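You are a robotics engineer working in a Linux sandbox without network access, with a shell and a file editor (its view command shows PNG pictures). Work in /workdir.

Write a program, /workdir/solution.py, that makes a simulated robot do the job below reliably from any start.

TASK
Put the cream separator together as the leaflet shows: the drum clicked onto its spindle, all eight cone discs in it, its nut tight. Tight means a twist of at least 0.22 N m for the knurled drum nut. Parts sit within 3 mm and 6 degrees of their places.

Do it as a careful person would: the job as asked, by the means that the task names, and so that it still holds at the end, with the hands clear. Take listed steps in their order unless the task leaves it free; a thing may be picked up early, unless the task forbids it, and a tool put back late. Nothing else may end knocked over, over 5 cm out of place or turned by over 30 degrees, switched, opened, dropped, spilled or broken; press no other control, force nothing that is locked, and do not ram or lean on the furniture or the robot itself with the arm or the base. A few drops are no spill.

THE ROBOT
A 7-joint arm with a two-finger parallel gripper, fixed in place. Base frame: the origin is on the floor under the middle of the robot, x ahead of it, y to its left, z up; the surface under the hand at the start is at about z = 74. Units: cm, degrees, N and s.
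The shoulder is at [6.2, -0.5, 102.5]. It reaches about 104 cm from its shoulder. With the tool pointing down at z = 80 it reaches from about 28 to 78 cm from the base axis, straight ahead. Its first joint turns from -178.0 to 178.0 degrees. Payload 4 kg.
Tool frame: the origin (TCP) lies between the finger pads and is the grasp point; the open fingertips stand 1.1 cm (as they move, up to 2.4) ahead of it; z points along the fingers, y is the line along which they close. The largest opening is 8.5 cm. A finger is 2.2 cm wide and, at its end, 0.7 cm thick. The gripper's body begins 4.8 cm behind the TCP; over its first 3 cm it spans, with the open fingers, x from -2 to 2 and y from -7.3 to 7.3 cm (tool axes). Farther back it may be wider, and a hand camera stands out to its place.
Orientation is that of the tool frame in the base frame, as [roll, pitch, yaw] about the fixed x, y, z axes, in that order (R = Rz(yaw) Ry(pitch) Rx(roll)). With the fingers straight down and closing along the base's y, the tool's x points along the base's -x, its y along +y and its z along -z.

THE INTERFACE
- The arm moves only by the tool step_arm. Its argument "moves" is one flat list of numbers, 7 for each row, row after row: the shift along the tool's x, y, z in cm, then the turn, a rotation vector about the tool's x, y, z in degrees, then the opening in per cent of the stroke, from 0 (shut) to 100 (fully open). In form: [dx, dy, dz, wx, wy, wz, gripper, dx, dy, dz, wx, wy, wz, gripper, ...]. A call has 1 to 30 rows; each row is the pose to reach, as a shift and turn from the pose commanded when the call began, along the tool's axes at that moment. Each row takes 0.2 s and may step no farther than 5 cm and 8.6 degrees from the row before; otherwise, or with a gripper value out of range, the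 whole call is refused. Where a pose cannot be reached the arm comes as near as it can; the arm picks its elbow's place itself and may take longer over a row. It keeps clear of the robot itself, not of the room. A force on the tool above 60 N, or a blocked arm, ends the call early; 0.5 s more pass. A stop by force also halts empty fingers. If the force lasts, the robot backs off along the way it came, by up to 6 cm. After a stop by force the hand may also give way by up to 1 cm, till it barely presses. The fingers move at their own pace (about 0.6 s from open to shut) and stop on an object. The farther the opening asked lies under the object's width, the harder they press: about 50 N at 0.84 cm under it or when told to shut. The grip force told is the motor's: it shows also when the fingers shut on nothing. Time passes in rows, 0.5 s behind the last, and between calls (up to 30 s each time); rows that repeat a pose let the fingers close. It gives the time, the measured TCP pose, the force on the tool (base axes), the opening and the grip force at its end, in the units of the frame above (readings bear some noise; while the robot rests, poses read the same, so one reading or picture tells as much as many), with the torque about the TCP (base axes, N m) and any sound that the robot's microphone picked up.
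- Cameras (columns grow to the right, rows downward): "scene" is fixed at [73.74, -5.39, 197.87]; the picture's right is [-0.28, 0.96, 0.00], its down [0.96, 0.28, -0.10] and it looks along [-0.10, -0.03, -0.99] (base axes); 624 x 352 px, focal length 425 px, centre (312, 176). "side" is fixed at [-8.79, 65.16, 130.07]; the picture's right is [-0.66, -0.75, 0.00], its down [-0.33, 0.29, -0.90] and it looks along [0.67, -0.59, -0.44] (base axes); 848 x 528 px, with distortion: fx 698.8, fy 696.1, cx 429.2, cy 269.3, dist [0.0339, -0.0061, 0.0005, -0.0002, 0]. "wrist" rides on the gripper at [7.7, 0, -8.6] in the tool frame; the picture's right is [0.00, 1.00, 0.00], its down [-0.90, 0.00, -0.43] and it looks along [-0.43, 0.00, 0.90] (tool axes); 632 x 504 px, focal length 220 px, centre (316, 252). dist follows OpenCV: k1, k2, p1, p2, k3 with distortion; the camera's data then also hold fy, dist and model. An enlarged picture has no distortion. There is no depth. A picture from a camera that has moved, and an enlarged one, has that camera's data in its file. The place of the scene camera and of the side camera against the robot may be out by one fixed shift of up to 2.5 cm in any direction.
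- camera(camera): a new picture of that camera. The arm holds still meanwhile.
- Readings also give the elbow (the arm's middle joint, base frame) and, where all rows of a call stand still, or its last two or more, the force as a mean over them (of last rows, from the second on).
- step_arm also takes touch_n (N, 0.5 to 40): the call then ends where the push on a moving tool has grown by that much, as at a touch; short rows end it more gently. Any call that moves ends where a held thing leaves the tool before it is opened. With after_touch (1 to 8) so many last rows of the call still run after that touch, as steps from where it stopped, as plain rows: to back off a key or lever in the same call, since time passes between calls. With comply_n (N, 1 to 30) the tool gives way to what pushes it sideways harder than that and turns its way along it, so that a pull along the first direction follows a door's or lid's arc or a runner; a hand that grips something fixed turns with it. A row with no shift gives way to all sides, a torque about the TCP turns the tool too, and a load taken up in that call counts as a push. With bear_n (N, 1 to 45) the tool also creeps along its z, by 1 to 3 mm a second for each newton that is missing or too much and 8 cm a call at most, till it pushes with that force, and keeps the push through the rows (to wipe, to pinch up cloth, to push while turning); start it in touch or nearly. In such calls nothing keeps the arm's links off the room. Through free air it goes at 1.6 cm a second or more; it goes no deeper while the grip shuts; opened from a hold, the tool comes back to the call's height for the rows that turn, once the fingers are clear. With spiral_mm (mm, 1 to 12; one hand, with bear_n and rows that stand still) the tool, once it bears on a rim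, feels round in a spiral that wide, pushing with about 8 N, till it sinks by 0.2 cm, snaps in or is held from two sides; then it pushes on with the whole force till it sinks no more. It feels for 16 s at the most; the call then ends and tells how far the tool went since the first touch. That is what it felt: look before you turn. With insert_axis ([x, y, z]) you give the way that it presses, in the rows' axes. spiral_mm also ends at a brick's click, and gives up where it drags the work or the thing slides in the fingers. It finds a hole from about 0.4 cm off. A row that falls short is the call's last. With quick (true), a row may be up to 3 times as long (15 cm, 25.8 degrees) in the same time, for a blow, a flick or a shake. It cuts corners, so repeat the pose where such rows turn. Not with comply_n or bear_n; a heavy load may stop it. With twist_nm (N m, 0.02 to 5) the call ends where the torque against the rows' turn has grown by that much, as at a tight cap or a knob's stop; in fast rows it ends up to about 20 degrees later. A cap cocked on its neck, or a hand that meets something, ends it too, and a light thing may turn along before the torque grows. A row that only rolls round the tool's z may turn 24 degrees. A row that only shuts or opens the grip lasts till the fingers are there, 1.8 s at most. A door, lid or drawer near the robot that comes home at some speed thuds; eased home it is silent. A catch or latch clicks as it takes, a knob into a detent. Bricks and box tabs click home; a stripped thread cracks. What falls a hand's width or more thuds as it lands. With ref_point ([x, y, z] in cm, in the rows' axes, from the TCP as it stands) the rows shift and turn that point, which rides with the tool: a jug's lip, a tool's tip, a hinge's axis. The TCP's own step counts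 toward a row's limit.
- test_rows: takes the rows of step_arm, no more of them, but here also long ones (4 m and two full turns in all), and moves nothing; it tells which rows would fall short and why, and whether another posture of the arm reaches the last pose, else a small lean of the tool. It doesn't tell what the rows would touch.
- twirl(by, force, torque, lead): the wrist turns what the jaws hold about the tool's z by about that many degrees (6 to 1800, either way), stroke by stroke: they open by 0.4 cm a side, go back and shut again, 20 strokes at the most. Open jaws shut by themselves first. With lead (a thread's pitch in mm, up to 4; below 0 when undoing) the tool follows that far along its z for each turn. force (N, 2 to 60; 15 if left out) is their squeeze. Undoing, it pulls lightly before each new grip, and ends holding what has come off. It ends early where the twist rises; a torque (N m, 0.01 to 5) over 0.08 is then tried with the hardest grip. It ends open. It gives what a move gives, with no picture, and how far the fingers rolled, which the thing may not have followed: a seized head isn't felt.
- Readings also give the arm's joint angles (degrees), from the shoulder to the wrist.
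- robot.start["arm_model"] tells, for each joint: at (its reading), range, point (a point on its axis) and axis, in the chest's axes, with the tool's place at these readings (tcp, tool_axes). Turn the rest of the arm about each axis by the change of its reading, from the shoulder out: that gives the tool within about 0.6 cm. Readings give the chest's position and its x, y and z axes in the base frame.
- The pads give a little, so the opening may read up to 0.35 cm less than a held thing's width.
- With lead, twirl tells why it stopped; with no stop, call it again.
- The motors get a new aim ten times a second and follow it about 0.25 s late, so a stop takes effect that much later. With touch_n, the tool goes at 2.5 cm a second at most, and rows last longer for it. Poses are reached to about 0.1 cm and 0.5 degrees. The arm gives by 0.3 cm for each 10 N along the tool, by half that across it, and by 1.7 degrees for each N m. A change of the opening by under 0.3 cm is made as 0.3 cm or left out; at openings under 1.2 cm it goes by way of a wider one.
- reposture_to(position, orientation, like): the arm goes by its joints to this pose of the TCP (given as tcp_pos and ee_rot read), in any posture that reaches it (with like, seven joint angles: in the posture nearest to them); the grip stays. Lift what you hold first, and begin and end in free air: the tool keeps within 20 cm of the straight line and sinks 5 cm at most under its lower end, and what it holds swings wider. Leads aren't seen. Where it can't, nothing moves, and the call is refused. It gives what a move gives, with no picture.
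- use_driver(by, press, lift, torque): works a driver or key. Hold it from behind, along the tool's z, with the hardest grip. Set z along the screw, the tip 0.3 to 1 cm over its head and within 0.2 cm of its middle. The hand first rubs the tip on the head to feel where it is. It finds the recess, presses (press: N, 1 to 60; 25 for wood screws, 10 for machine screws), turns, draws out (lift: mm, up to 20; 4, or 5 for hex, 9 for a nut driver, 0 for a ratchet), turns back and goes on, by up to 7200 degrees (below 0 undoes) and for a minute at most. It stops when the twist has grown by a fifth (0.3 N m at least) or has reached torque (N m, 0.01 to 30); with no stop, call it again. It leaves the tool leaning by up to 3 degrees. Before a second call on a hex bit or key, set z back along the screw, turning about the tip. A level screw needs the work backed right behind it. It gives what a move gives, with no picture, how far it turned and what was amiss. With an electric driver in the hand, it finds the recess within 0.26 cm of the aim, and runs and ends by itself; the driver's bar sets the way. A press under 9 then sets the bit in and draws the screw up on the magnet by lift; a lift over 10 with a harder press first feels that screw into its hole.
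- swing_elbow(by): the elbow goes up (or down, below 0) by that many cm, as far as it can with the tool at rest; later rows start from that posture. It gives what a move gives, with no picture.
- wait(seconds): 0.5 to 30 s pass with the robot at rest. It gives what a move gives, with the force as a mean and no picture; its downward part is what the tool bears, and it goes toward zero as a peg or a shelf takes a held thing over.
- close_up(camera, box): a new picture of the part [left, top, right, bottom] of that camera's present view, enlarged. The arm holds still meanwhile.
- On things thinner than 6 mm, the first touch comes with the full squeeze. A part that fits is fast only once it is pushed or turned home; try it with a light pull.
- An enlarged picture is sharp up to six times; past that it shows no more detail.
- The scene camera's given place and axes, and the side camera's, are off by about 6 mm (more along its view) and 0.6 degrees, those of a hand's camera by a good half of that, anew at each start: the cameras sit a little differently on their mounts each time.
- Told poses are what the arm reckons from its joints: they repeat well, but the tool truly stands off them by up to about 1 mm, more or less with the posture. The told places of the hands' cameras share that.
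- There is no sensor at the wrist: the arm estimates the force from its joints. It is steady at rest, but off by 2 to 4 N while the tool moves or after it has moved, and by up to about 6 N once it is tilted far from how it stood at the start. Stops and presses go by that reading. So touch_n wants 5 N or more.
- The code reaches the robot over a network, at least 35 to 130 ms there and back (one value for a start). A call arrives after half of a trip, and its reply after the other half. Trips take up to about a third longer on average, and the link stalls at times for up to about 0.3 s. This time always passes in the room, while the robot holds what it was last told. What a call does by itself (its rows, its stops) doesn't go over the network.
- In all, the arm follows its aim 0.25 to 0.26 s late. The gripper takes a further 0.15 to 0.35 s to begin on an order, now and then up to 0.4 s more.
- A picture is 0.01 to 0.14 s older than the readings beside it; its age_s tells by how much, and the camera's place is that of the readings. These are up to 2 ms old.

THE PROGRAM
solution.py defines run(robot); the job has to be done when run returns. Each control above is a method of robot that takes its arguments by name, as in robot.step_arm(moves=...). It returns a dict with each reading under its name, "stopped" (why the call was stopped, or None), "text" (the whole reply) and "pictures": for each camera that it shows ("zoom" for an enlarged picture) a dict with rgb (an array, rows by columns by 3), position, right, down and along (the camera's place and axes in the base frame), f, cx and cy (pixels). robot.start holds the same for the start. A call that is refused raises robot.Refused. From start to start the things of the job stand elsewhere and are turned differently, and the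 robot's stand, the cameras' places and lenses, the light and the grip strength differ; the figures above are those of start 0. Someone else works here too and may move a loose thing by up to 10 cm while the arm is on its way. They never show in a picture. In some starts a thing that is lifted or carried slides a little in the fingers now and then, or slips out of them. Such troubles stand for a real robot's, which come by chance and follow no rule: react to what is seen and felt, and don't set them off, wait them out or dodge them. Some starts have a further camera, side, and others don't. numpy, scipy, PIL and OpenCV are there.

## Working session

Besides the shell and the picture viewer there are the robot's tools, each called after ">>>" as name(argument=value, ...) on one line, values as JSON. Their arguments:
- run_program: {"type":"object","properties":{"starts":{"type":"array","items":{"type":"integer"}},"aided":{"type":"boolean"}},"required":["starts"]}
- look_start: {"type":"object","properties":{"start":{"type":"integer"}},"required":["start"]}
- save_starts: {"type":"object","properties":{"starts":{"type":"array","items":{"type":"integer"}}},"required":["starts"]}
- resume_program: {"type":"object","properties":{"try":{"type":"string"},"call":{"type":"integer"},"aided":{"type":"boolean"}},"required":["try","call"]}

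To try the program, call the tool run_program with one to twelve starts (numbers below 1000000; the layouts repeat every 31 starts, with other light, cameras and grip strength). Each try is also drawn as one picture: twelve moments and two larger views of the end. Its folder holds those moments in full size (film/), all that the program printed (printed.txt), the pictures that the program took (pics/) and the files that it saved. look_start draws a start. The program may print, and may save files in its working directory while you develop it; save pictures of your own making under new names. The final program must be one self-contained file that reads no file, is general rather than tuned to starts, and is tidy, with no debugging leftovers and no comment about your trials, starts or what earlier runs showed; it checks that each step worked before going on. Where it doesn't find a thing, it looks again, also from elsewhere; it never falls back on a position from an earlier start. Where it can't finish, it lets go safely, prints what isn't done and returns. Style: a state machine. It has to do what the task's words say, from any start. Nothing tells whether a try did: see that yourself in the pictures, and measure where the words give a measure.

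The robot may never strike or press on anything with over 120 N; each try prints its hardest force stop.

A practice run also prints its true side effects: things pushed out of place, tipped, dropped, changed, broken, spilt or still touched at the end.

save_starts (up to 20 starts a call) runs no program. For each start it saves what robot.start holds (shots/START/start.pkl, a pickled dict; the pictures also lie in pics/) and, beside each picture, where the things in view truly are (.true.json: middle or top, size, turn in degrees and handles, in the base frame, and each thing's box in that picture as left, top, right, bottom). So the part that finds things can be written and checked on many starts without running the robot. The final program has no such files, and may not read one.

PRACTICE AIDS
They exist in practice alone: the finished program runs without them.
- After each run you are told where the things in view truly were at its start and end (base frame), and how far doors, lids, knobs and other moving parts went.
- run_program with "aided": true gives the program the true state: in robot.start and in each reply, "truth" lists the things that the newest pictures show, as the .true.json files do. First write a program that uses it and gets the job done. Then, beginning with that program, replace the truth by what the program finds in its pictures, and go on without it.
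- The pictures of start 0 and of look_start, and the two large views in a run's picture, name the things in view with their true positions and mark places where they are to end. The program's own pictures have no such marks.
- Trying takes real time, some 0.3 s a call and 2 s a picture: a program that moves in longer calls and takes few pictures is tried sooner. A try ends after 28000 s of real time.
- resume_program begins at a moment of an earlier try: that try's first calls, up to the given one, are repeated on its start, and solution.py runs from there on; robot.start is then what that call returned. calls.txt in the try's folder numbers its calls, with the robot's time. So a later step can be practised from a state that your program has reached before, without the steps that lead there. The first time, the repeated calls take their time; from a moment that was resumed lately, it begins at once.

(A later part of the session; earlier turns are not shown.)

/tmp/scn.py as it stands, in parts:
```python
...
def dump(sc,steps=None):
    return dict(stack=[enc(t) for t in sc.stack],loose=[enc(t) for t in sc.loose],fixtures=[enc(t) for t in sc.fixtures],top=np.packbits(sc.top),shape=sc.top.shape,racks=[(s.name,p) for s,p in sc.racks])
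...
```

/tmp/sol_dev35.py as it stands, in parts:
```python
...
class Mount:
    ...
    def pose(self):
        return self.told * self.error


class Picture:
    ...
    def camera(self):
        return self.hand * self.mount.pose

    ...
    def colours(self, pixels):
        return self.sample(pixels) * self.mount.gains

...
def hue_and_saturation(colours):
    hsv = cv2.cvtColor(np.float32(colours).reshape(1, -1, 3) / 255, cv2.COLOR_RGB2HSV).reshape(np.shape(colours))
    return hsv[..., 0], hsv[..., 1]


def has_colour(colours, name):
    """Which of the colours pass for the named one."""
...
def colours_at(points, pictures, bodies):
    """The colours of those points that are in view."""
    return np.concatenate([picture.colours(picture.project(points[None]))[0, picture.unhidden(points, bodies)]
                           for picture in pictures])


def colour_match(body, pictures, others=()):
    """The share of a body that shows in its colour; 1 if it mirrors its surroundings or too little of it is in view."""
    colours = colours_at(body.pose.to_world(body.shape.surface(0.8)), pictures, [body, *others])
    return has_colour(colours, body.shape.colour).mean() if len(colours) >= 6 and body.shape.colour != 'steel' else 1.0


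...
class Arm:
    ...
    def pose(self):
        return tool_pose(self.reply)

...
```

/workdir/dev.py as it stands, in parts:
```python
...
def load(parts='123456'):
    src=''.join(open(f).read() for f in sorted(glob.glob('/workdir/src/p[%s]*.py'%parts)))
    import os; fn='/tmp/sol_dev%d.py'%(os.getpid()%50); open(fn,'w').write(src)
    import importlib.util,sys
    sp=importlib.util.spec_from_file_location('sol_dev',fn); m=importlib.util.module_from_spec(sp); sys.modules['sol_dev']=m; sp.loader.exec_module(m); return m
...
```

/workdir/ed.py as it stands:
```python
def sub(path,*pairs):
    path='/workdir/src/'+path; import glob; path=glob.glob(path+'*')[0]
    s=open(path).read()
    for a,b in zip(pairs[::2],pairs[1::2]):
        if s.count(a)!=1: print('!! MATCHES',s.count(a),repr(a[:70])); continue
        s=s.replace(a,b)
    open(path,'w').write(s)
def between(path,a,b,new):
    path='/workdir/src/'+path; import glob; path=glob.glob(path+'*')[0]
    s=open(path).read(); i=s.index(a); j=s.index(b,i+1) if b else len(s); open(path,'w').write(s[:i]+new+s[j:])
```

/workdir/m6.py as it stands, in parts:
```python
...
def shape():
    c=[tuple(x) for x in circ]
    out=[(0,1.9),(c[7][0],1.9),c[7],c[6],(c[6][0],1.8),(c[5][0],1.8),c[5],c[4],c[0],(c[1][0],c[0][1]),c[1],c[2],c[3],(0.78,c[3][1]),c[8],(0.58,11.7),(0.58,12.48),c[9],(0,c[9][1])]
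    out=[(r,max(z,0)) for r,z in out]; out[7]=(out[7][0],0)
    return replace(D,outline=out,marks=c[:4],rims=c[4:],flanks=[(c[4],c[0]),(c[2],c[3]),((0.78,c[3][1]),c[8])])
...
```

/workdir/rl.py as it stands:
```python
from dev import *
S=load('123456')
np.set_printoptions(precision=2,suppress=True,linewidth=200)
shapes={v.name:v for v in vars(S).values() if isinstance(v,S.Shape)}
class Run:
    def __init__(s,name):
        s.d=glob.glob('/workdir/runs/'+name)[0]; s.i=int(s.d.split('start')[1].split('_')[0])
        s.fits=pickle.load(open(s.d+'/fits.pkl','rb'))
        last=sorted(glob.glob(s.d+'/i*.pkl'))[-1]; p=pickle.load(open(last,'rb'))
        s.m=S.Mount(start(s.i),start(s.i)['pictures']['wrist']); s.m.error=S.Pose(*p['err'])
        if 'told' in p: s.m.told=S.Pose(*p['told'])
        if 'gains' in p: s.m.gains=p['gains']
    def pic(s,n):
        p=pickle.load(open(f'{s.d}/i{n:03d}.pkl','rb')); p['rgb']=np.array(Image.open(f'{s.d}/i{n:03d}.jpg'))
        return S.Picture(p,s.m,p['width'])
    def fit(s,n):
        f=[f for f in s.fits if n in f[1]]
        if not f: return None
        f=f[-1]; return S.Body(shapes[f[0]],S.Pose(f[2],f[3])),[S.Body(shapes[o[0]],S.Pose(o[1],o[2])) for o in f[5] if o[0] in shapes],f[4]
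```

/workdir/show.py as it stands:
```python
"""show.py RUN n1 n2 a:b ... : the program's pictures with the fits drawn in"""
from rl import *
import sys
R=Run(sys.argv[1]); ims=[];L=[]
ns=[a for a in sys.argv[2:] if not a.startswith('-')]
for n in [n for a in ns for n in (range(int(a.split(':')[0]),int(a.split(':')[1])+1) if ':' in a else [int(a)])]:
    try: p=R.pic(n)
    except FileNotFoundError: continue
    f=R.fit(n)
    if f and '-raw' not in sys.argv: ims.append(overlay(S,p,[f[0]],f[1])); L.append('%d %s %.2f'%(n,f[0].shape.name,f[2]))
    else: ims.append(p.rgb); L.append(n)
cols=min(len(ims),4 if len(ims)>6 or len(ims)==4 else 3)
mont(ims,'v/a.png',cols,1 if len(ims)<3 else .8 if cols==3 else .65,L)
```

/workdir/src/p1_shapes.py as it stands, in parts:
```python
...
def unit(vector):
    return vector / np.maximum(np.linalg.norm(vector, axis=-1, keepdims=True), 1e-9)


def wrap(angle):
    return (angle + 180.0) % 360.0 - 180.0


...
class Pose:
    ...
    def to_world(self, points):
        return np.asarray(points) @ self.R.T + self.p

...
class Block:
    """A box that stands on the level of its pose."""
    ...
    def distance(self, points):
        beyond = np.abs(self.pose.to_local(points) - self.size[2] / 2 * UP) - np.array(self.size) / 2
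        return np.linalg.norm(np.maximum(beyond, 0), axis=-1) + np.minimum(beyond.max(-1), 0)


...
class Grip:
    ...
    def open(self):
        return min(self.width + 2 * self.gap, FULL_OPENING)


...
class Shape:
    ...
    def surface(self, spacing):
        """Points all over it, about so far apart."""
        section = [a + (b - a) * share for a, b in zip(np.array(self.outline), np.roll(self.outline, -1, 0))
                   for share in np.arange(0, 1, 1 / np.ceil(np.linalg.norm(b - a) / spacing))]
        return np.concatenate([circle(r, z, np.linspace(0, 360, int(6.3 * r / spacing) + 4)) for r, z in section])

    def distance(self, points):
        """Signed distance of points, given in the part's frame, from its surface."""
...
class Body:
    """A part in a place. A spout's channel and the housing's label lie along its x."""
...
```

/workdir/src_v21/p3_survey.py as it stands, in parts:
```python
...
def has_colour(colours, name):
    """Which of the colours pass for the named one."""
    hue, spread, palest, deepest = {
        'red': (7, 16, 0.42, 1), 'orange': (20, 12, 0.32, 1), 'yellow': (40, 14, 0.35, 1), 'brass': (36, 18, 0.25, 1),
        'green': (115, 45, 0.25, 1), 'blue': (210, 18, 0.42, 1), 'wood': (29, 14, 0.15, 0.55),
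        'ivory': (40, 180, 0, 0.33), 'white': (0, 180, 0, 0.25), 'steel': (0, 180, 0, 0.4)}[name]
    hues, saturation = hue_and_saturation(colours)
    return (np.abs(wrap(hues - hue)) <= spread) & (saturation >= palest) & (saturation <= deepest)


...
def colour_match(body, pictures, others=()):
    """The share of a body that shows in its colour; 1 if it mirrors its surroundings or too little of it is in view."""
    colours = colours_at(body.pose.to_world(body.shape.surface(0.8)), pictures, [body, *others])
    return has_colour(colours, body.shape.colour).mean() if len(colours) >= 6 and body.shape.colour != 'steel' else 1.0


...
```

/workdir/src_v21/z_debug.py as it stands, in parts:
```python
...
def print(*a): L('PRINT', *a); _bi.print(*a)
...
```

>>> run_program(starts=[27,28,29,30,44,41])

```text
start 27: the program ran to its end; ended at 2313 s after 847 calls; force stops 0; side effects: none; picture: runs/023_start27/film.png
truly, at the start (base frame, cm): rubber ring middle [60.9, 33.5, 76.0], turned -98.0 degrees; cone disc middle [45.4, 46.2, 77.1], turned -98.0 degrees; cone disc middle [44.3, 37.8, 77.1], turned -98.0 degrees; cone disc middle [43.2, 29.3, 77.1], turned -98.0 degrees; cone disc middle [42.0, 20.9, 77.1], turned -98.0 degrees; cone disc middle [53.8, 45.1, 77.1], turned -98.0 degrees; cone disc middle [52.7, 36.6, 77.1], turned -98.0 degrees; cone disc middle [51.6, 28.2, 77.1], turned -98.0 degrees; cone disc middle [50.4, 19.8, 77.1], turned -98.0 degrees; necked disc middle [62.3, 43.9, 77.8], turned -98.0 degrees; drum hood middle [43.9, -13.5, 78.4], turned 59.0 degrees; milk spout middle [70.2, -8.1, 78.2], turned 167.0 degrees; cream spout middle [72.6, -32.2, 75.8], turned 92.0 degrees; float chamber middle [39.7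, -32.0, 75.9], turned -82.0 degrees; float middle [61.9, 8.0, 75.1], turned 168.0 degrees; milk tank middle [47.7, -50.9, 78.2], turned -88.0 degrees
truly, at the end (base frame, cm): rubber ring middle [53.6, 2.2, 82.8], turned -81.0 degrees; cone disc middle [53.4, 2.2, 88.4], turned -146.0 degrees; cone disc middle [53.4, 2.2, 87.1], turned -128.0 degrees; cone disc middle [53.4, 2.2, 86.0], turned -128.0 degrees; cone disc middle [53.4, 2.2, 84.8], turned -128.0 degrees; cone disc middle [53.4, 2.2, 87.7], turned -130.0 degrees; cone disc middle [53.4, 2.2, 86.5], turned -128.0 degrees; cone disc middle [53.4, 2.2, 85.4], turned -128.0 degrees; cone disc middle [53.4, 2.2, 84.1], turned -112.0 degrees; necked disc middle [53.4, 2.2, 89.8], turned -128.0 degrees; drum hood middle [53.4, 2.1, 87.4], turned 87.0 degrees; milk spout middle [52.5, 3.8, 87.7], turned -149.0 degrees; cream spout middle [52.6, 0.5, 92.9], turned -28.0 degrees; float chamber middle [53.5, 2.2, 95.8], turned -38.0 degrees; float middle [53.5, 2.1, 95.3], turned 131.0 degrees; milk tank middle [53.5, 2.2, 101.1], turned -43.0 degrees
check: the plug is not where it was put
search: the plug was not found
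search: the plug was not found
search: the plug was not found
search: the plug was not found
search: the plug was not found
search: the plug was not found
not done: plug

start 28: the program ran to its end; ended at 1222 s after 548 calls; force stops 0; side effects: none; picture: runs/023_start28/film.png
truly, at the start (base frame, cm): rubber ring middle [59.0, 32.6, 76.0], turned -82.0 degrees; cone disc middle [40.7, 40.8, 77.1], turned -82.0 degrees; cone disc middle [41.9, 32.4, 77.1], turned -82.0 degrees; cone disc middle [43.0, 23.9, 77.1], turned -82.0 degrees; cone disc middle [44.2, 15.5, 77.1], turned -82.0 degrees; cone disc middle [49.1, 41.9, 77.1], turned -82.0 degrees; cone disc middle [50.3, 33.5, 77.1], turned -82.0 degrees; cone disc middle [51.4, 25.1, 77.1], turned -82.0 degrees; cone disc middle [52.6, 16.7, 77.1], turned -82.0 degrees; necked disc middle [57.6, 43.1, 77.8], turned -82.0 degrees; drum hood middle [40.9, -21.1, 78.4], turned -179.0 degrees; milk spout middle [69.2, -9.6, 78.2], turned 172.0 degrees; cream spout middle [68.1, -32.3, 75.8], turned 87.0 degrees; float chamber middle [42.6, -36.1, 75.9], turned -84.0 degrees; float middle [73.7, 8.8, 75.1], turned 151.0 degrees; milk tank middle [61.7, -55.1, 78.2], turned 166.0 degrees
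truly, at the end (base frame, cm): rubber ring middle [53.5, 2.2, 82.8], turned -81.0 degrees; cone disc middle [53.4, 2.2, 88.4], turned -129.0 degrees; cone disc middle [53.4, 2.2, 87.2], turned -113.0 degrees; cone disc middle [53.4, 2.2, 86.0], turned -113.0 degrees; cone disc middle [53.4, 2.2, 84.8], turned -101.0 degrees; cone disc middle [53.4, 2.2, 87.8], turned -113.0 degrees; cone disc middle [53.4, 2.2, 86.6], turned -114.0 degrees; cone disc middle [53.4, 2.2, 85.4], turned -100.0 degrees; cone disc middle [53.4, 2.2, 84.1], turned -110.0 degrees; necked disc middle [53.4, 2.2, 89.8], turned -128.0 degrees; drum hood middle [53.4, 2.2, 87.4], turned -119.0 degrees; milk spout middle [52.4, 3.9, 87.7], turned -150.0 degrees; cream spout middle [52.4, 0.5, 92.9], turned -29.0 degrees; float chamber middle [53.3, 2.2, 95.8], turned -40.0 degrees; float middle [53.4, 2.2, 95.3], turned -134.0 degrees; milk tank middle [53.3, 2.2, 101.1], turned -120.0 degrees
grasp: the arm was stopped: stopped in row 6: the force on the tool changed by as much as was asked; the commanded pose now lies on the row's line, as far along as the tool got
approach: the drum hood has moved

start 29: the program ran to its end; ended at 1094 s after 519 calls; force stops 0; side effects: none; picture: runs/023_start29/film.png
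truly, at the start (base frame, cm): rubber ring middle [61.4, 18.4, 76.0], turned -105.0 degrees; cone disc middle [47.8, 33.1, 77.1], turned -105.0 degrees; cone disc middle [45.5, 24.9, 77.1], turned -105.0 degrees; cone disc middle [43.3, 16.7, 77.1], turned -105.0 degrees; cone disc middle [41.1, 8.5, 77.1], turned -105.0 degrees; cone disc middle [56.0, 30.8, 77.1], turned -105.0 degrees; cone disc middle [53.7, 22.6, 77.1], turned -105.0 degrees; cone disc middle [51.5, 14.4, 77.1], turned -105.0 degrees; cone disc middle [49.3, 6.2, 77.1], turned -105.0 degrees; necked disc middle [64.2, 28.6, 77.8], turned -105.0 degrees; drum hood middle [39.7, -34.7, 78.4], turned -114.0 degrees; milk spout middle [59.8, -19.3, 78.2], turned 149.0 degrees; cream spout middle [63.9, -42.7, 75.8], turned 78.0 degrees; float chamber middle [32.6, -51.6, 75.9], turned 101.0 degrees; float middle [62.1, 10.0, 75.9], turned 179.0 degrees; milk tank middle [52.9, -63.1, 78.2], turned -88.0 degrees
truly, at the end (base frame, cm): rubber ring middle [48.4, -7.9, 82.8], turned -90.0 degrees; cone disc middle [48.4, -7.8, 88.3], turned -157.0 degrees; cone disc middle [48.4, -7.8, 87.1], turned -154.0 degrees; cone disc middle [48.4, -7.8, 85.9], turned -159.0 degrees; cone disc middle [48.4, -7.8, 84.7], turned -130.0 degrees; cone disc middle [48.4, -7.8, 87.7], turned -153.0 degrees; cone disc middle [48.4, -7.8, 86.5], turned -154.0 degrees; cone disc middle [48.4, -7.8, 85.3], turned -130.0 degrees; cone disc middle [48.4, -7.8, 84.1], turned -156.0 degrees; necked disc middle [48.4, -7.8, 89.7], turned -153.0 degrees; drum hood middle [48.4, -7.8, 87.4], turned -85.0 degrees; milk spout middle [47.5, -6.1, 87.7], turned -151.0 degrees; cream spout middle [47.5, -9.5, 92.9], turned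 -27.0 degrees; float chamber middle [48.4, -7.8, 95.8], turned 161.0 degrees; float middle [48.4, -7.9, 95.3], turned 153.0 degrees; milk tank middle [48.4, -7.9, 101.1], turned -14.0 degrees

start 30: the program ran to its end; ended at 1237 s after 574 calls; force stops 0; side effects: none; picture: runs/023_start30/film.png
truly, at the start (base frame, cm): rubber ring middle [66.3, 48.1, 76.0], turned -84.0 degrees; cone disc middle [48.2, 56.7, 77.1], turned -84.0 degrees; cone disc middle [49.2, 48.3, 77.1], turned -84.0 degrees; cone disc middle [50.1, 39.8, 77.1], turned -84.0 degrees; cone disc middle [51.0, 31.4, 77.1], turned -84.0 degrees; cone disc middle [56.7, 57.7, 77.1], turned -84.0 degrees; cone disc middle [57.6, 49.2, 77.1], turned -84.0 degrees; cone disc middle [58.6, 40.8, 77.1], turned -84.0 degrees; cone disc middle [59.5, 32.3, 77.1], turned -84.0 degrees; necked disc middle [65.1, 58.6, 77.8], turned -84.0 degrees; drum hood middle [52.8, -5.5, 78.4], turned -63.0 degrees; milk spout middle [69.2, -2.4, 78.2], turned 156.0 degrees; cream spout middle [67.3, -22.5, 75.8], turned -94.0 degrees; float chamber middle [46.7, -23.7, 75.9], turned -96.0 degrees; float middle [39.3, 48.9, 75.1], turned 10.0 degrees; milk tank middle [57.0, -42.9, 78.2], turned -11.0 degrees
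truly, at the end (base frame, cm): rubber ring middle [58.3, 12.2, 82.8], turned 168.0 degrees; cone disc middle [58.4, 12.2, 88.3], turned -128.0 degrees; cone disc middle [58.4, 12.2, 87.1], turned -131.0 degrees; cone disc middle [58.4, 12.2, 85.9], turned -115.0 degrees; cone disc middle [58.4, 12.2, 84.7], turned -111.0 degrees; cone disc middle [58.4, 12.2, 87.7], turned -129.0 degrees; cone disc middle [58.4, 12.2, 86.5], turned -111.0 degrees; cone disc middle [58.4, 12.2, 85.3], turned -117.0 degrees; cone disc middle [58.4, 12.2, 84.1], turned -109.0 degrees; necked disc middle [58.4, 12.2, 89.7], turned -128.0 degrees; drum hood middle [58.5, 12.2, 87.4], turned -62.0 degrees; milk spout middle [57.5, 13.8, 87.7], turned -149.0 degrees; cream spout middle [57.5, 10.4, 92.9], turned -29.0 degrees; float chamber middle [58.5, 12.2, 95.8], turned -50.0 degrees; float middle [58.5, 12.2, 95.3], turned -35.0 degrees; milk tank middle [58.4, 12.1, 101.1], turned 36.0 degrees
carry: the arm was stopped: stopped in row 10: the held thing left the tool; the commanded pose is now the measured one
approach: the drum hood is not where it should be

start 44: the program ran to its end; ended at 1084 s after 506 calls; force stops 0; side effects: none; picture: runs/023_start44/film.png
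truly, at the start (base frame, cm): rubber ring middle [70.5, 22.2, 76.0], turned -87.0 degrees; cone disc middle [53.1, 32.0, 77.1], turned -87.0 degrees; cone disc middle [53.4, 23.5, 77.1], turned -87.0 degrees; cone disc middle [53.8, 15.0, 77.1], turned -87.0 degrees; cone disc middle [54.2, 6.5, 77.1], turned -87.0 degrees; cone disc middle [61.6, 32.4, 77.1], turned -87.0 degrees; cone disc middle [61.9, 23.9, 77.1], turned -87.0 degrees; cone disc middle [62.3, 15.4, 77.1], turned -87.0 degrees; cone disc middle [62.7, 6.9, 77.1], turned -87.0 degrees; necked disc middle [70.0, 32.8, 77.8], turned -87.0 degrees; drum hood middle [39.8, -29.2, 78.4], turned 23.0 degrees; milk spout middle [71.1, -17.4, 78.2], turned -180.0 degrees; cream spout middle [62.8, -40.4, 75.8], turned 55.0 degrees; float chamber middle [40.6, -43.9, 75.9], turned -86.0 degrees; float middle [74.9, 13.8, 75.9], turned 2.0 degrees; milk tank middle [47.1, -61.9, 78.2], turned -95.0 degrees
truly, at the end (base frame, cm): rubber ring middle [53.5, -7.8, 82.8], turned -84.0 degrees; cone disc middle [53.4, -7.8, 87.9], turned -131.0 degrees; cone disc middle [53.4, -7.8, 86.6], turned -133.0 degrees; cone disc middle [53.4, -7.8, 85.3], turned -105.0 degrees; cone disc middle [53.4, -7.8, 84.1], turned -72.0 degrees; cone disc middle [53.4, -7.8, 88.5], turned -132.0 degrees; cone disc middle [53.4, -7.8, 87.2], turned -116.0 degrees; cone disc middle [53.4, -7.8, 85.9], turned -113.0 degrees; cone disc middle [53.4, -7.8, 84.7], turned -103.0 degrees; necked disc middle [53.4, -7.8, 89.8], turned -132.0 degrees; drum hood middle [53.5, -7.9, 87.4], turned 53.0 degrees; milk spout middle [52.4, -6.1, 87.7], turned -148.0 degrees; cream spout middle [52.5, -9.4, 92.9], turned -30.0 degrees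; float chamber middle [53.5, -7.7, 95.8], turned -57.0 degrees; float middle [53.5, -7.7, 95.3], turned -28.0 degrees; milk tank middle [53.5, -7.7, 101.1], turned -112.0 degrees

start 41: the program ran to its end; ended at 1135 s after 549 calls; force stops 0; side effects: none; picture: runs/023_start41/film.png
truly, at the start (base frame, cm): rubber ring middle [66.8, 39.7, 76.0], turned -80.0 degrees; cone disc middle [48.2, 47.2, 77.1], turned -80.0 degrees; cone disc middle [49.7, 38.8, 77.1], turned -80.0 degrees; cone disc middle [51.1, 30.5, 77.1], turned -80.0 degrees; cone disc middle [52.6, 22.1, 77.1], turned -80.0 degrees; cone disc middle [56.6, 48.7, 77.1], turned -80.0 degrees; cone disc middle [58.0, 40.3, 77.1], turned -80.0 degrees; cone disc middle [59.5, 31.9, 77.1], turned -80.0 degrees; cone disc middle [60.9, 23.5, 77.1], turned -80.0 degrees; necked disc middle [65.0, 50.1, 77.8], turned -80.0 degrees; drum hood middle [48.7, -15.3, 78.4], turned -5.0 degrees; milk spout middle [74.9, -0.3, 78.2], turned -59.0 degrees; cream spout middle [74.8, -30.6, 75.8], turned 89.0 degrees; float chamber middle [49.8, -28.3, 75.9], turned -85.0 degrees; float middle [69.8, 19.7, 75.6], turned -176.0 degrees; milk tank middle [63.0, -49.2, 78.2], turned 76.0 degrees
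truly, at the end (base frame, cm): rubber ring middle [63.4, 7.3, 82.8], turned -173.0 degrees; cone disc middle [63.4, 7.2, 88.4], turned -124.0 degrees; cone disc middle [63.4, 7.2, 87.1], turned -110.0 degrees; cone disc middle [63.4, 7.2, 86.0], turned -114.0 degrees; cone disc middle [63.4, 7.2, 84.7], turned -95.0 degrees; cone disc middle [63.4, 7.2, 87.7], turned -110.0 degrees; cone disc middle [63.4, 7.2, 86.5], turned -114.0 degrees; cone disc middle [63.4, 7.2, 85.3], turned -95.0 degrees; cone disc middle [63.4, 7.2, 84.1], turned -95.0 degrees; necked disc middle [63.4, 7.2, 89.8], turned -110.0 degrees; drum hood middle [63.4, 7.2, 87.4], turned 24.0 degrees; milk spout middle [62.5, 8.9, 87.7], turned -150.0 degrees; cream spout middle [62.5, 5.6, 92.9], turned -31.0 degrees; float chamber middle [63.4, 7.2, 95.8], turned -54.0 degrees; float middle [63.4, 7.3, 95.3], turned -148.0 degrees; milk tank middle [63.5, 7.2, 101.1], turned 149.0 degrees
carry: a place is out of reach
```

```bash
cd /workdir && python3 sm.py '023*' | cut -c1-600; grep -n "plug (c" runs/023_start27/log.txt | head -12; n=$(grep -n "^CHOOSE plug" runs/023_start27/log.txt | head -1 | cut -d: -f1); sed -n "$n,$((n+52))p" runs/023_start27/log.txt | cut -c1-260
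```

```text
023_start27 stop(drum base); heard snap; tight; stop(float); !check: the plug is not where it was put @(c517) i147; !search: the plug was not found @(c536) i147; !search: the plug was not found @(c598) i147; !search: the plug was not found @(c644) i147; !search: the plug was not found @(c695) i147; !search: the plug was not found @(c757) i256; !search: the plug was not found @(c807) i256; !not done: plug @(c846) i256
023_start28 stop(drum base); !grasp: the arm was stopped: stopped in row 6: the force on the t @(c35) i15; stop(drum base); heard snap; !approach: the drum hood has moved @(c323) i97; tight
023_start29 stop(drum base); stop(drum base); heard snap; tight
023_start30 stop(drum base); heard snap; !carry: the arm was stopped: stopped in row 10: the held thing le @(c89) i28; stop(rubber ring); catch(cone); [-0.11 0. 0. ]; [-0.11 0. 0. ]; !approach: the drum hood is not where it should be @(c352) i105; tight
023_start41 stop(drum base); heard snap; catch(cone); [-0.11 0. 0. ]; catch(cone); [-0.11 0. 0. ]; [-0.11 0. 0. ]; [-0.11 0. 0. ]; [-0.11 0. 0. ]; [-0.11 0. 0. ]; tight; !carry: a place is out of reach @(c452) i126
023_start44 stop(drum base); heard snap; catch(necked); tight
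779:CHOOSE plug (c490)
780:PLAN plug (c490)
782:APPROACH plug (c490)
792:GRASP plug (c496)
800:CARRY plug (c503)
802:SET plug (c504)
809:FASTEN plug (c510)
812:RELEASE plug (c513)
817:CHECK plug (c517)
826:RECOVER plug (c522)
829:SURVEY plug (c524)
843:CHOOSE plug (c536)
CHOOSE plug (c490)
PLAN plug (c490)
  plan final=True plug side 30 lean 8 r0 h8.1 tilt 0>0 | [53.45  2.21 97.3 ] side 15 drop 0.0 rise 9.7 cost 0.4 0.4 cpu 0.6
APPROACH plug (c490)
  c491 t1063 step_21  p[59.07 18.69 18.05] e[-0.02  0.07  0.05] 0.3 F[0 0 1] w3.40/0 q[25 35 11 83 -9 55 10] 
  near plug i139 0.65
  c493 t1064 step_1 {'touch_n': 12} p[59.02 18.67 16.21] e[-0.07  0.05 -0.  ] 0.3 F[0 0 2] w3.40/0 q[25 36 11 84 -9 53 10] 
  fit plug i[140] sup 0.99 q0.63 n85 p[59.24 18.71  0.86] rel[ 5.79 16.5   0.76] moved[-0.02  0.02  0.06] tilt 0.2
  colour 0.42
  c495 t1067 step_2 {'touch_n': 12} p[59.04 18.6  12.77] e[-0.01 -0.04  0.06] 0.3 F[-1 -1  0] w3.40/0 q[ 25  38  10  87 -10  48  11] 
  fit plug i[140, 141] sup 0.97 q0.64 n176 p[59.23 18.72  0.86] rel[ 5.78 16.51  0.76] moved[0.01 0.01 0.06] tilt 0.2
  colour 0.42
  fit plug i[141] sup 0.96 q0.58 n91 p[59.19 18.71  0.81] rel[ 5.74 16.5   0.71] moved[-0.03 -0.01  0.01] tilt 0.0
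GRASP plug (c496)
  c497 t1068 step_1  p[59.06 18.59 12.41] e[ 0.02 -0.05 -0.  ] 0.3 F[-1  0  1] w3.40/0 q[ 25  39  10  87 -10  47  11] 
  c498 t1070 step_6 {'touch_n': 9} p[59.05 18.67 10.2 ] e[ 0.01  0.03 -0.01] 0.3 F[0 1 1] w3.40/0 q[ 25  40  10  89 -10  44  11] 
  c499 t1071 step_1  p[59.06 18.68 10.24] e[0.02 0.04 0.03] 0.3 F[0 1 1] w3.40/0 q[ 25  40  10  89 -10  44  11] 
  c500 t1072 step_2  p[59.06 18.69 10.25] e[0.01 0.04 0.03] 0.4 F[-1  1  0] w2.16/37 q[ 25  41  10  88 -10  44  11] mean force: [-0.8, 1.21, 0.28]
  c501 t1074 step_5  p[59.04 18.6  16.26] e[-0.   -0.04  0.05] 0.5 F[ 1  0 -1] w2.16/38 q[25 36 10 84 -8 53 10] 
  fit plug i[142] sup 0.88 q0.52 n59 p[59.21 18.52  6.83] rel[ 5.76 16.31  6.73] moved[ 0.05 -0.14  0.06] tilt 1.2
  held [-0.02  0.13 -0.02] 1.2
CARRY plug (c503)
  c504 t1080 step_20  p[53.43  2.2  42.36] e[ 0.05  0.05 -0.04] 0.3 F[0 1 0] w2.16/38 q[12 17 16 65 -7 91 10] 
SET plug (c504)
  fit plug i[143] sup 0.84 q0.54 n57 p[53.46  2.26 32.98] rel[ 0.01  0.06 32.88] moved[-0.01  0.01  0.02] tilt 0.3
  c507 t1082 step_1  p[53.41  2.14 41.77] e[0.04 0.   0.09] 0.4 F[-2  1  0] w2.16/38 q[12 17 16 67 -7 90 10] 
  c508 t1083 step_1  p[53.36  2.08 41.61] e[ 0.01 -0.06 -0.03] 0.1 F[-1  0  0] w2.16/38 q[12 17 16 67 -7 89 10] 
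  c509 t1084 step_1  p[53.38  2.21 41.64] e[ 0.02  0.04 -0.04] 0.2 F[-1  0  0] w2.16/38 q[12 17 16 67 -7 89 10] 
  c510 t1090 step_30 {'touch_n': 6.5} p[53.38  2.09 34.12] e[ 0.01 -0.05  0.88] 0.4 F[-1  0  1] w2.16/37 q[12 17 15 81 -7 75 11] stopped in row 30: the force on the tool changed by as much as was asked; the commanded pose now lies on the row's line, as far alo
  held [-0.02  0.12 -0.04] 1.2
FASTEN plug (c510)
  c511 t1092 step_5 {'bear_n': 25, 'insert_axis': [-0.1357155724343044, 0.013833000019281163, 0.9906512663441638]} p[53.37  2.08 32.66] e[-0.01 -0.01 -1.46] 0.0 F[-2 -2 17] w2.16/38 q[12 17 15 83 -7 73 11] mean force: [-1.65, -1.66, 9.8]
  fit plug i[144] sup 0.97 q0.56 n59 p[53.53  2.12 23.27] rel[ 0.08 -0.08 23.17] moved[ 0.03  0.01 -0.01] tilt 0.5
RELEASE plug (c513)
  c514 t1095 step_2  p[53.39  2.09 32.67] e[0.02 0.01 0.01] 0.0 F[-1  0  0] w3.44/0 q[12 17 15 83 -7 73 11] mean force: [-1.41, 0.03, 0.33]
  c515 t1097 step_7  p[53.36  2.12 41.38] e[-0.02  0.04 -1.03] 0.5 F[1 1 0] w3.44/0 q[11 17 15 67 -7 89 10] 
  c516 t1098 step_1  p[53.38  2.1  41.38] e[ 0.02 -0.02  0.  ] 0.0 F[1 1 0] w3.44/0 q[11 17 15 67 -7 89 10] mean force: [1.14, 0.84, -0.37]
  c517 t1099 step_1  p[53.41  2.09 42.4 ] e[ 0.03  0.01 -0.01] 0.0 F[ 0  0 -1] w3.44/0 q[11 17 15 66 -6 90 10] 
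CHECK plug (c517)
  fit plug i[145] sup 0.94 q0.67 n79 p[53.5   2.21 23.24] rel[ 0.05  0.   23.13] moved[ 0.05  0.   -0.07] tilt 0.5
  colour 0.21
  c519 t1102 step_12  p[50.66 12.32 45.12] e[ 0.   -0.01  0.07] 0.2 F[ 0 -1  0] w3.44/0 q[ 30  14  15  65   3  91 -33] mean force: [-0.63, -1.17, -0.33]
  c521 t1106 step_16  p[51.59 -8.02 45.04] e[ 0.02  0.02 -0.01] 0.2 F[0 1 0] w3.44/0 q[ -4  14  16  66 -12  92  41] mean force: [-0.25, 0.96, 0.36]
  fit plug i[146, 147] sup 0.96 q0.62 n179 p[53.59  2.2  23.37] rel[ 0.14 -0.01 23.27] moved[ 0.14 -0.01  0.07] tilt 0.4
  fit plug i[146, 147] sup 0.96 q0.62 n179 p[53.59  2.2  23.37] rel[ 0.14 -0.01 23.27] moved[ 0.14 -0.01  0.07] tilt 0.4
  colour 0.23
PRINT check: the plug is not where it was put
RECOVER plug (c522)
  c523 t1108 step_2  p[51.59 -8.02 45.04] e[ 0.01  0.01 -0.01] 0.2 F[0 1 1] w3.44/0 q[ -4  14  16  66 -12  92  41] mean force: [-0.15, 1.23, 0.4]
  c524 t1110 step_2 {'touch_n': 15} p[51.61 -7.99 46.7 ] e[ 0.02  0.03 -0.  ] 0.0 F[ 0  0 -1] w3.44/0 q[ -4  14  16  62 -12  95  40] 
SURVEY plug (c524)
  c525 t1110 step_1 {'touch_n': 15} p[51.6  -7.98 46.69] e[-0.01  0.01 -0.01] 0.0 F[ 0  0 -1] w3.44/0 q[ -4  14  16  62 -12  95  40] 
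  c526 t1113 repos  p[ 48.   -41.99  41.  ] F[-2  0  1] w3.44/0 q[-50  36   0  38 -10  98  48] 
```

```bash
cd /workdir && python3 show.py 023_start27 1 3 140 145 146 147 -raw && cat > t27.py <<'E'
"""hue / saturation statistics of each coloured part over all runs"""
from rl import *
import sys,collections
res=collections.defaultdict(list)
for d in sorted(sum([glob.glob('runs/'+g) for g in sys.argv[1:]],[])):
    R=Run(d[5:]); seen=collections.Counter(); row=collections.defaultdict(list)
    for f in R.fits:
        sh=shapes[f[0]]
        if sh.colour=='steel' or f[4]<.85 or len(f[1])>2 or seen[f[0]]>7: continue
        seen[f[0]]+=1
        body=S.Body(sh,S.Pose(f[2],f[3])); others=[S.Body(shapes[o[0]],S.Pose(o[1],o[2])) for o in f[5]]
        c=S.colours_at(body.pose.to_world(sh.surface(.8)),[R.pic(n) for n in f[1]],[body,*others])
        if len(c)<6: continue
        h,s=S.hue_and_saturation(c); row[f[0]].append((np.median(S.wrap(h-60))+60 if sh.colour!='blue' else np.median(h),np.median(s),S.has_colour(c,sh.colour).mean()))
    for k,v in row.items(): v=np.array(v); res[k].append('%s:h%.0f-%.0f s%.2f-%.2f m%.2f'%(d.split('start')[1],v[:,0].min(),v[:,0].max(),v[:,1].min(),v[:,1].max(),v[:,2].min()))
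    print(d[5:],R.m.gains,end='; ')
for k,v in res.items(): print('\n',k,' | '.join(v))
E
python3 t27.py '020*' '022*' '023*'
```

```text
020_start15 [1.03 0.99 0.98]; 020_start20 [1.02 0.98 1.  ]; 020_start21 [1.   0.99 1.01]; 020_start25 [1.02 0.99 0.99]; 022_start10 [1.02 1.   0.97]; 022_start11 [1.01 1.   0.99]; 022_start7 [1. 1. 1.]; 022_start9 [1.02 1.   0.99]; 023_start27 [1.03 1.   0.96]; 023_start28 [0.99 1.   1.01]; 023_start29 [1.01 0.99 1.  ]; 023_start30 [1.   0.99 1.01]; 023_start41 [1.   0.99 1.01]; 023_start44 [1.   0.99 1.01]; 
 rubber ring 15:h13-21 s0.49-0.65 m0.51 | 20:h11-18 s0.36-0.58 m0.41 | 21:h14-22 s0.35-0.70 m0.41 | 25:h13-20 s0.45-0.65 m0.50 | 27:h12-17 s0.26-0.53 m0.33 | 28:h12-19 s0.34-0.58 m0.40 | 29:h14-21 s0.30-0.65 m0.38 | 30:h16-22 s0.43-0.75 m0.51 | 41:h14-21 s0.43-0.66 m0.52 | 44:h13-19 s0.31-0.63 m0.41

 necked disc 15:h8-13 s0.72-0.92 m0.77 | 20:h8-11 s0.76-0.88 m0.83 | 21:h9-12 s0.76-0.92 m0.77 | 25:h7-9 s0.81-0.89 m0.81 | 27:h6-8 s0.62-0.77 m0.74 | 28:h8-11 s0.79-0.86 m0.86 | 29:h7-12 s0.62-0.88 m0.75 | 30:h10-14 s0.75-0.92 m0.81 | 41:h8-10 s0.81-0.93 m0.85 | 44:h7-11 s0.64-0.86 m0.74

 drum nut 15:h37-41 s0.46-0.81 m0.74 | 20:h33-39 s0.42-0.86 m0.81 | 21:h36-40 s0.46-0.78 m0.75 | 25:h34-42 s0.41-0.88 m0.75 | 27:h33-38 s0.31-0.69 m0.61 | 28:h35-40 s0.47-0.83 m0.80 | 29:h34-39 s0.46-0.76 m0.80 | 30:h34-40 s0.46-0.84 m0.84 | 41:h35-39 s0.53-0.80 m0.76 | 44:h31-38 s0.43-0.86 m0.80

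 milk spout 15:h211-212 s0.62-0.70 m0.84 | 20:h210-210 s0.58-0.62 m0.82 | 21:h209-210 s0.51-0.61 m0.70 | 10:h209-210 s0.51-0.62 m0.65 | 11:h211-211 s0.63-0.67 m0.87 | 7:h210-211 s0.65-0.68 m0.86 | 9:h210-210 s0.65-0.69 m0.90 | 27:h211-213 s0.41-0.61 m0.47 | 28:h211-212 s0.50-0.62 m0.67 | 29:h209-211 s0.41-0.58 m0.47 | 30:h210-211 s0.58-0.67 m0.81 | 41:h211-212 s0.56-0.69 m0.76 | 44:h210-212 s0.45-0.59 m0.59

 cream spout 15:h41-42 s0.68-0.93 m0.89 | 20:h38-39 s0.58-0.71 m0.87 | 21:h38-40 s0.54-0.86 m0.84 | 10:h39-40 s0.68-0.83 m0.88 | 11:h38-40 s0.58-0.98 m0.88 | 7:h39-40 s0.82-0.93 m0.96 | 9:h40-41 s0.71-0.80 m0.89 | 27:h36-38 s0.42-0.53 m0.75 | 28:h38-40 s0.57-0.71 m0.86 | 29:h36-39 s0.46-0.70 m0.77 | 30:h40-40 s0.66-0.86 m0.88 | 41:h40-41 s0.73-0.93 m0.90 | 44:h36-37 s0.45-0.58 m0.77

 float chamber 15:h20-25 s0.03-0.05 m0.99 | 20:h23-25 s0.05-0.06 m0.99 | 21:h27-30 s0.06-0.08 m0.98 | 10:h26-28 s0.06-0.07 m1.00 | 11:h21-22 s0.05-0.06 m0.99 | 7:h25-26 s0.07-0.09 m0.96 | 9:h26-28 s0.06-0.07 m0.99 | 27:h20-21 s0.05-0.05 m0.99 | 28:h23-25 s0.05-0.06 m0.99 | 29:h28-30 s0.07-0.08 m0.97 | 30:h26-29 s0.05-0.08 m0.98 | 41:h17-25 s0.03-0.06 m0.97 | 44:h25-26 s0.07-0.09 m0.99

 float 15:h22-26 s0.55-0.79 m0.82 | 20:h20-26 s0.46-0.93 m0.81 | 21:h20-22 s0.41-0.63 m0.71 | 10:h20-26 s0.43-0.79 m0.78 | 11:h21-24 s0.55-0.75 m0.84 | 7:h23-26 s0.71-0.93 m0.89 | 9:h23-26 s0.65-0.87 m0.88 | 27:h20-26 s0.40-0.86 m0.76 | 28:h20-23 s0.49-0.69 m0.84 | 29:h19-25 s0.37-0.72 m0.70 | 30:h21-25 s0.51-0.80 m0.82 | 41:h23-27 s0.64-0.89 m0.78 | 44:h19-23 s0.39-0.72 m0.80

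 milk tank 15:h33-214 s0.04-0.05 m0.91 | 20:h16-19 s0.05-0.06 m0.93 | 21:h22-27 s0.04-0.09 m0.98 | 10:h21-24 s0.05-0.06 m0.94 | 11:h-10-6 s0.05-0.05 m0.98 | 7:h18-19 s0.06-0.08 m0.94 | 9:h22-25 s0.04-0.06 m0.94 | 27:h-1-21 s0.05-0.06 m0.97 | 28:h14-17 s0.05-0.06 m0.99 | 29:h26-27 s0.07-0.08 m0.99 | 30:h21-27 s0.05-0.10 m0.99 | 41:h20-27 s0.05-0.09 m0.98 | 44:h15-18 s0.06-0.08 m0.97

 plug 15:h68-128 s0.26-0.52 m0.47 | 20:h65-117 s0.26-0.49 m0.45 | 21:h64-116 s0.25-0.54 m0.46 | 10:h62-105 s0.36-0.48 m0.45 | 11:h72-126 s0.41-0.43 m0.56 | 7:h68-117 s0.27-0.52 m0.44 | 9:h73-123 s0.27-0.46 m0.53 | 27:h64-122 s0.19-0.37 m0.21 | 28:h64-117 s0.28-0.48 m0.46 | 29:h65-109 s0.21-0.47 m0.43 | 30:h65-107 s0.24-0.53 m0.42 | 41:h57-129 s0.30-0.51 m0.42 | 44:h62-112 s0.23-0.49 m0.43
```

View /workdir/v/a.png

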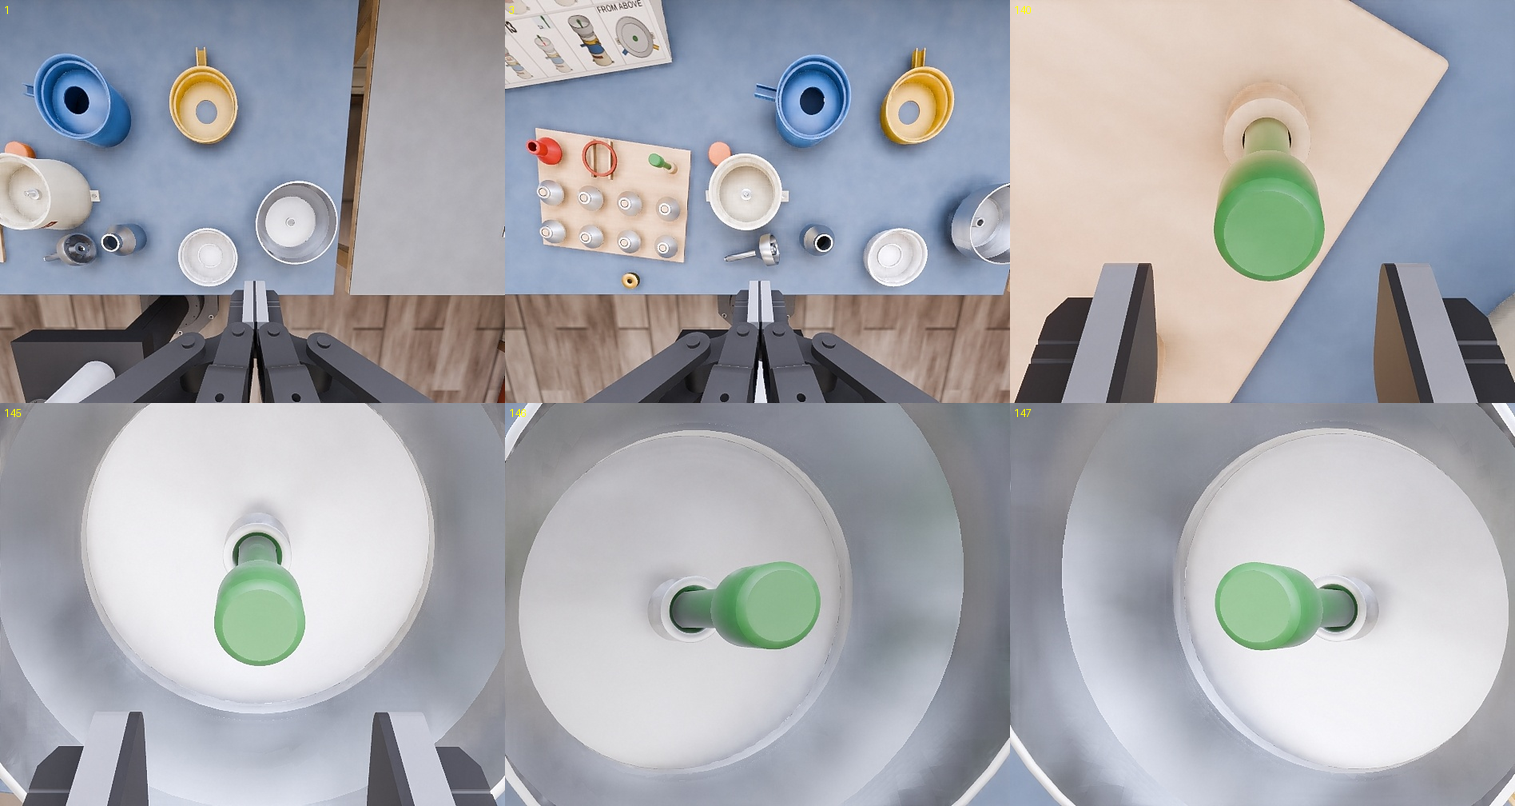

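```bash
cd /workdir && cat > t28.py <<'E'
"""HSV of surface points that face the camera, by brightness"""
from rl import *
import sys,collections,cv2
res=collections.defaultdict(list)
def hsv(c): return cv2.cvtColor(np.float32(c).reshape(1,-1,3)/255,cv2.COLOR_RGB2HSV)[0]
for d in sorted(sum([glob.glob('runs/'+g) for g in sys.argv[1:]],[])):
    R=Run(d[5:]); seen=collections.Counter()
    for f in R.fits:
        sh=shapes[f[0]]
        if f[4]<.85 or len(f[1])>2 or seen[f[0]]>7: continue
        seen[f[0]]+=1
        body=S.Body(sh,S.Pose(f[2],f[3])); others=[S.Body(shapes[o[0]],S.Pose(o[1],o[2])) for o in f[5]]
        p=R.pic(f[1][0]); pts=body.pose.to_world(sh.surface(.5))
        pts=pts[body.distance(pts+.3*S.unit(p.camera.p-pts))>.15]
        c=S.colours_at(pts,[p],[body,*others])
        if len(c): res[f[0]].append(hsv(c)[np.random.permutation(len(c))[:80]])
    sf=sorted(glob.glob(d+'/scene_c*.pkl'))[0]; sc=pickle.load(open(sf,'rb')); b=sc['fixtures'][0]; B=S.Block(S.Pose(b[1],b[2]),b[3])
    bodies=[S.Body(shapes[e[0]],S.Pose(e[1],e[2])) for e in sc['loose']+sc['stack']]
    pts=B.pose.to_world(np.random.uniform(-.47,.47,(300,3))*[*b[3][:2],0]+[0,0,.8]); pts=pts[np.min([x.distance(pts+[0,0,1]) for x in bodies],0)>1]
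    tab=np.c_[np.random.uniform(45,80,400),np.random.uniform(-45,0,400),np.full(400,74)]; tab=tab[np.min([x.distance(tab+[0,0,1]) for x in bodies],0)>1]
    for n in range(2,30,3):
        p=R.pic(n)
        for k,q in (('WOOD',pts),('TABLE',tab)):
            c=S.colours_at(q,[p],bodies)
            if len(c): res[k].append(hsv(c)[:60])
pickle.dump(dict(res),open('v/hsv.pkl','wb'))
for k,v in res.items():
    v=np.concatenate(v); h0=np.degrees(np.angle(np.sum(v[:,1]*np.exp(1j*np.radians(v[:,0]))))); out=[]
    for lo,hi in ((0,.25),(.25,.45),(.45,.6),(.6,.7),(.7,.8),(.8,.9),(.9,1.1)):
        w=v[(v[:,2]>=lo)&(v[:,2]<hi)]
        out.append('%.2f/%.2f/%.2f'%tuple(np.percentile(w[:,1],[5,50,95])) if len(w)>20 else ' '*14)
    print('%-13s'%k,'h %4.0f %4.0f %4.0f'%tuple(h0+np.percentile(S.wrap(v[:,0]-h0),[5,50,95])),' '.join(out))
E
python3 t28.py '019*' '020*' '022*' '023*'
```

```text
drum base     h -149   16   34 0.03/0.24/0.52 0.02/0.13/0.35 0.02/0.07/0.22 0.01/0.06/0.15 0.01/0.05/0.12 0.01/0.04/0.10 0.01/0.03/0.07
rubber ring   h    6   15   22 0.11/0.92/0.99 0.37/0.77/0.95 0.34/0.78/0.96 0.38/0.73/0.96 0.34/0.69/0.87 0.36/0.62/0.76 0.22/0.57/0.70
cone disc     h -129   27   33 0.03/0.12/0.29 0.02/0.13/0.35 0.03/0.18/0.44 0.03/0.19/0.39 0.02/0.15/0.33 0.01/0.06/0.28 0.01/0.04/0.18
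WOOD          h   23   28   31 0.17/0.77/0.92 0.03/0.34/0.91 0.05/0.27/0.50 0.06/0.30/0.44 0.21/0.28/0.37 0.19/0.26/0.33 0.15/0.23/0.27
TABLE         h -152 -146   17 0.03/0.23/0.94 0.11/0.23/0.42 0.12/0.21/0.30 0.05/0.19/0.30 0.03/0.15/0.42 0.01/0.06/0.32 0.01/0.06/0.10
necked disc   h    4    9   17 0.53/0.92/0.99 0.55/0.90/0.99 0.57/0.97/1.00 0.50/0.94/1.00 0.50/0.88/0.99 0.35/0.73/0.94 0.48/0.67/0.80
drum hood     h -151    9   33 0.12/0.47/0.60 0.03/0.17/0.45 0.02/0.15/0.37 0.02/0.10/0.32 0.02/0.09/0.28 0.03/0.07/0.17               
drum nut      h   30   37   42 0.29/0.93/1.00 0.42/0.88/1.00 0.24/0.70/1.00 0.24/0.73/1.00 0.31/0.69/0.96 0.26/0.52/0.80 0.18/0.38/0.64
milk spout    h -153 -149 -143 0.34/0.93/0.99 0.40/0.74/0.98 0.31/0.57/0.82 0.25/0.49/0.71 0.23/0.43/0.58 0.20/0.31/0.46               
cream spout   h   34   39   43 0.11/0.67/0.99 0.20/0.98/1.00 0.21/0.90/1.00 0.25/0.81/0.99 0.41/0.65/0.95 0.34/0.53/0.82 0.33/0.50/0.71
float chamber h  -82   24   32                0.03/0.13/0.25 0.02/0.11/0.22 0.02/0.08/0.17 0.01/0.06/0.12 0.01/0.05/0.09 0.03/0.05/0.06
float         h   19   24   28                0.35/0.93/1.00 0.47/0.98/1.00 0.45/0.96/1.00 0.55/0.81/0.99 0.46/0.66/0.88 0.37/0.54/0.74
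milk tank     h -138   11   31 0.03/0.10/0.17 0.02/0.07/0.16 0.01/0.06/0.15 0.01/0.05/0.12 0.01/0.04/0.10 0.01/0.04/0.08 0.01/0.03/0.07
plug          h   84  112  128 0.36/0.57/0.72 0.40/0.55/0.68 0.31/0.44/0.57 0.13/0.35/0.46 0.11/0.26/0.37 0.10/0.18/0.32               
```

```bash
cd /workdir && python3 - <<'E'
from ed import *
sub('p3',"""        'red': (7, 16, 0.42, 1), 'orange': (20, 12, 0.32, 1), 'yellow': (40, 14, 0.35, 1), 'brass': (36, 18, 0.25, 1),
        'green': (115, 45, 0.25, 1), 'blue': (210, 18, 0.42, 1), 'wood': (29, 14, 0.15, 0.55),""",
"""        'red': (9, 16, 0.39, 1), 'orange': (22, 12, 0.32, 1), 'yellow': (40, 14, 0.3, 1), 'brass': (36, 18, 0.22, 1),
        'green': (115, 45, 0.1, 1), 'blue': (210, 18, 0.39, 1), 'wood': (29, 14, 0.12, 0.55),""",
"""    colours = colours_at(body.pose.to_world(body.shape.surface(0.8)), pictures, [body, *others])
""","""    points, colours = body.pose.to_world(body.shape.surface(0.6)), []
    for picture in pictures:
        facing = body.distance(points + 0.3 * unit(picture.camera.p - points)) > 0.15
        colours.extend(colours_at(points[facing], [picture], [body, *others]))
""")
E
cat > t29.py <<'E'
from rl import *
import sys,collections
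res=collections.defaultdict(list)
for d in sorted(sum([glob.glob('runs/'+g) for g in sys.argv[1:]],[])):
    R=Run(d[5:]); seen=collections.Counter()
    for f in R.fits:
        sh=shapes[f[0]]
        if sh.colour=='steel' or f[4]<.8 or len(f[1])>2 or seen[f[0]]>9: continue
        seen[f[0]]+=1
        body=S.Body(sh,S.Pose(f[2],f[3])); others=[S.Body(shapes[o[0]],S.Pose(o[1],o[2])) for o in f[5]]
        res[f[0]].append((round(float(S.colour_match(body,[R.pic(n) for n in f[1]],others)),2),d[5:],f[1][0]))
for k,v in res.items(): print(k,len(v),sorted(v)[:3])
E
python3 t29.py '019*' '020*' '022*' '023*'; grep -n "nose\|headed" runs/023_start27/log.txt | head
```

```text
rubber ring 100 [(0.46, '023_start27', 29), (0.5, '020_start20', 36), (0.51, '023_start28', 39)]
necked disc 78 [(0.85, '023_start27', 83), (0.86, '023_start44', 83), (0.87, '019_start23', 82)]
drum nut 82 [(0.71, '023_start27', 96), (0.76, '020_start21', 103), (0.85, '023_start28', 116)]
milk spout 140 [(0.57, '023_start29', 111), (0.58, '023_start27', 104), (0.58, '023_start27', 104)]
cream spout 146 [(0.79, '023_start29', 121), (0.79, '023_start29', 121), (0.8, '023_start44', 114)]
float chamber 107 [(0.97, '022_start7', 76), (0.97, '023_start29', 124), (0.97, '023_start29', 125)]
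float 131 [(0.9, '023_start29', 134), (0.91, '023_start27', 125), (0.91, '023_start29', 133)]
milk tank 111 [(0.99, '019_start22', 134), (0.99, '019_start22', 134), (0.99, '020_start20', 147)]
plug 131 [(0.78, '023_start41', 147), (0.81, '023_start41', 147), (0.82, '022_start10', 114)]
25:  headed housing 180.0 score 0.47
28:  headed milk spout 77.2 score 0.50
30:  headed cream spout 2.3 score 0.68
559:  headed milk spout 76.5 score 0.39
597:  headed milk spout 120.0 score 0.28
605:  headed cream spout 2.2 score 0.69
641:  headed cream spout -117.7 score 0.50
```

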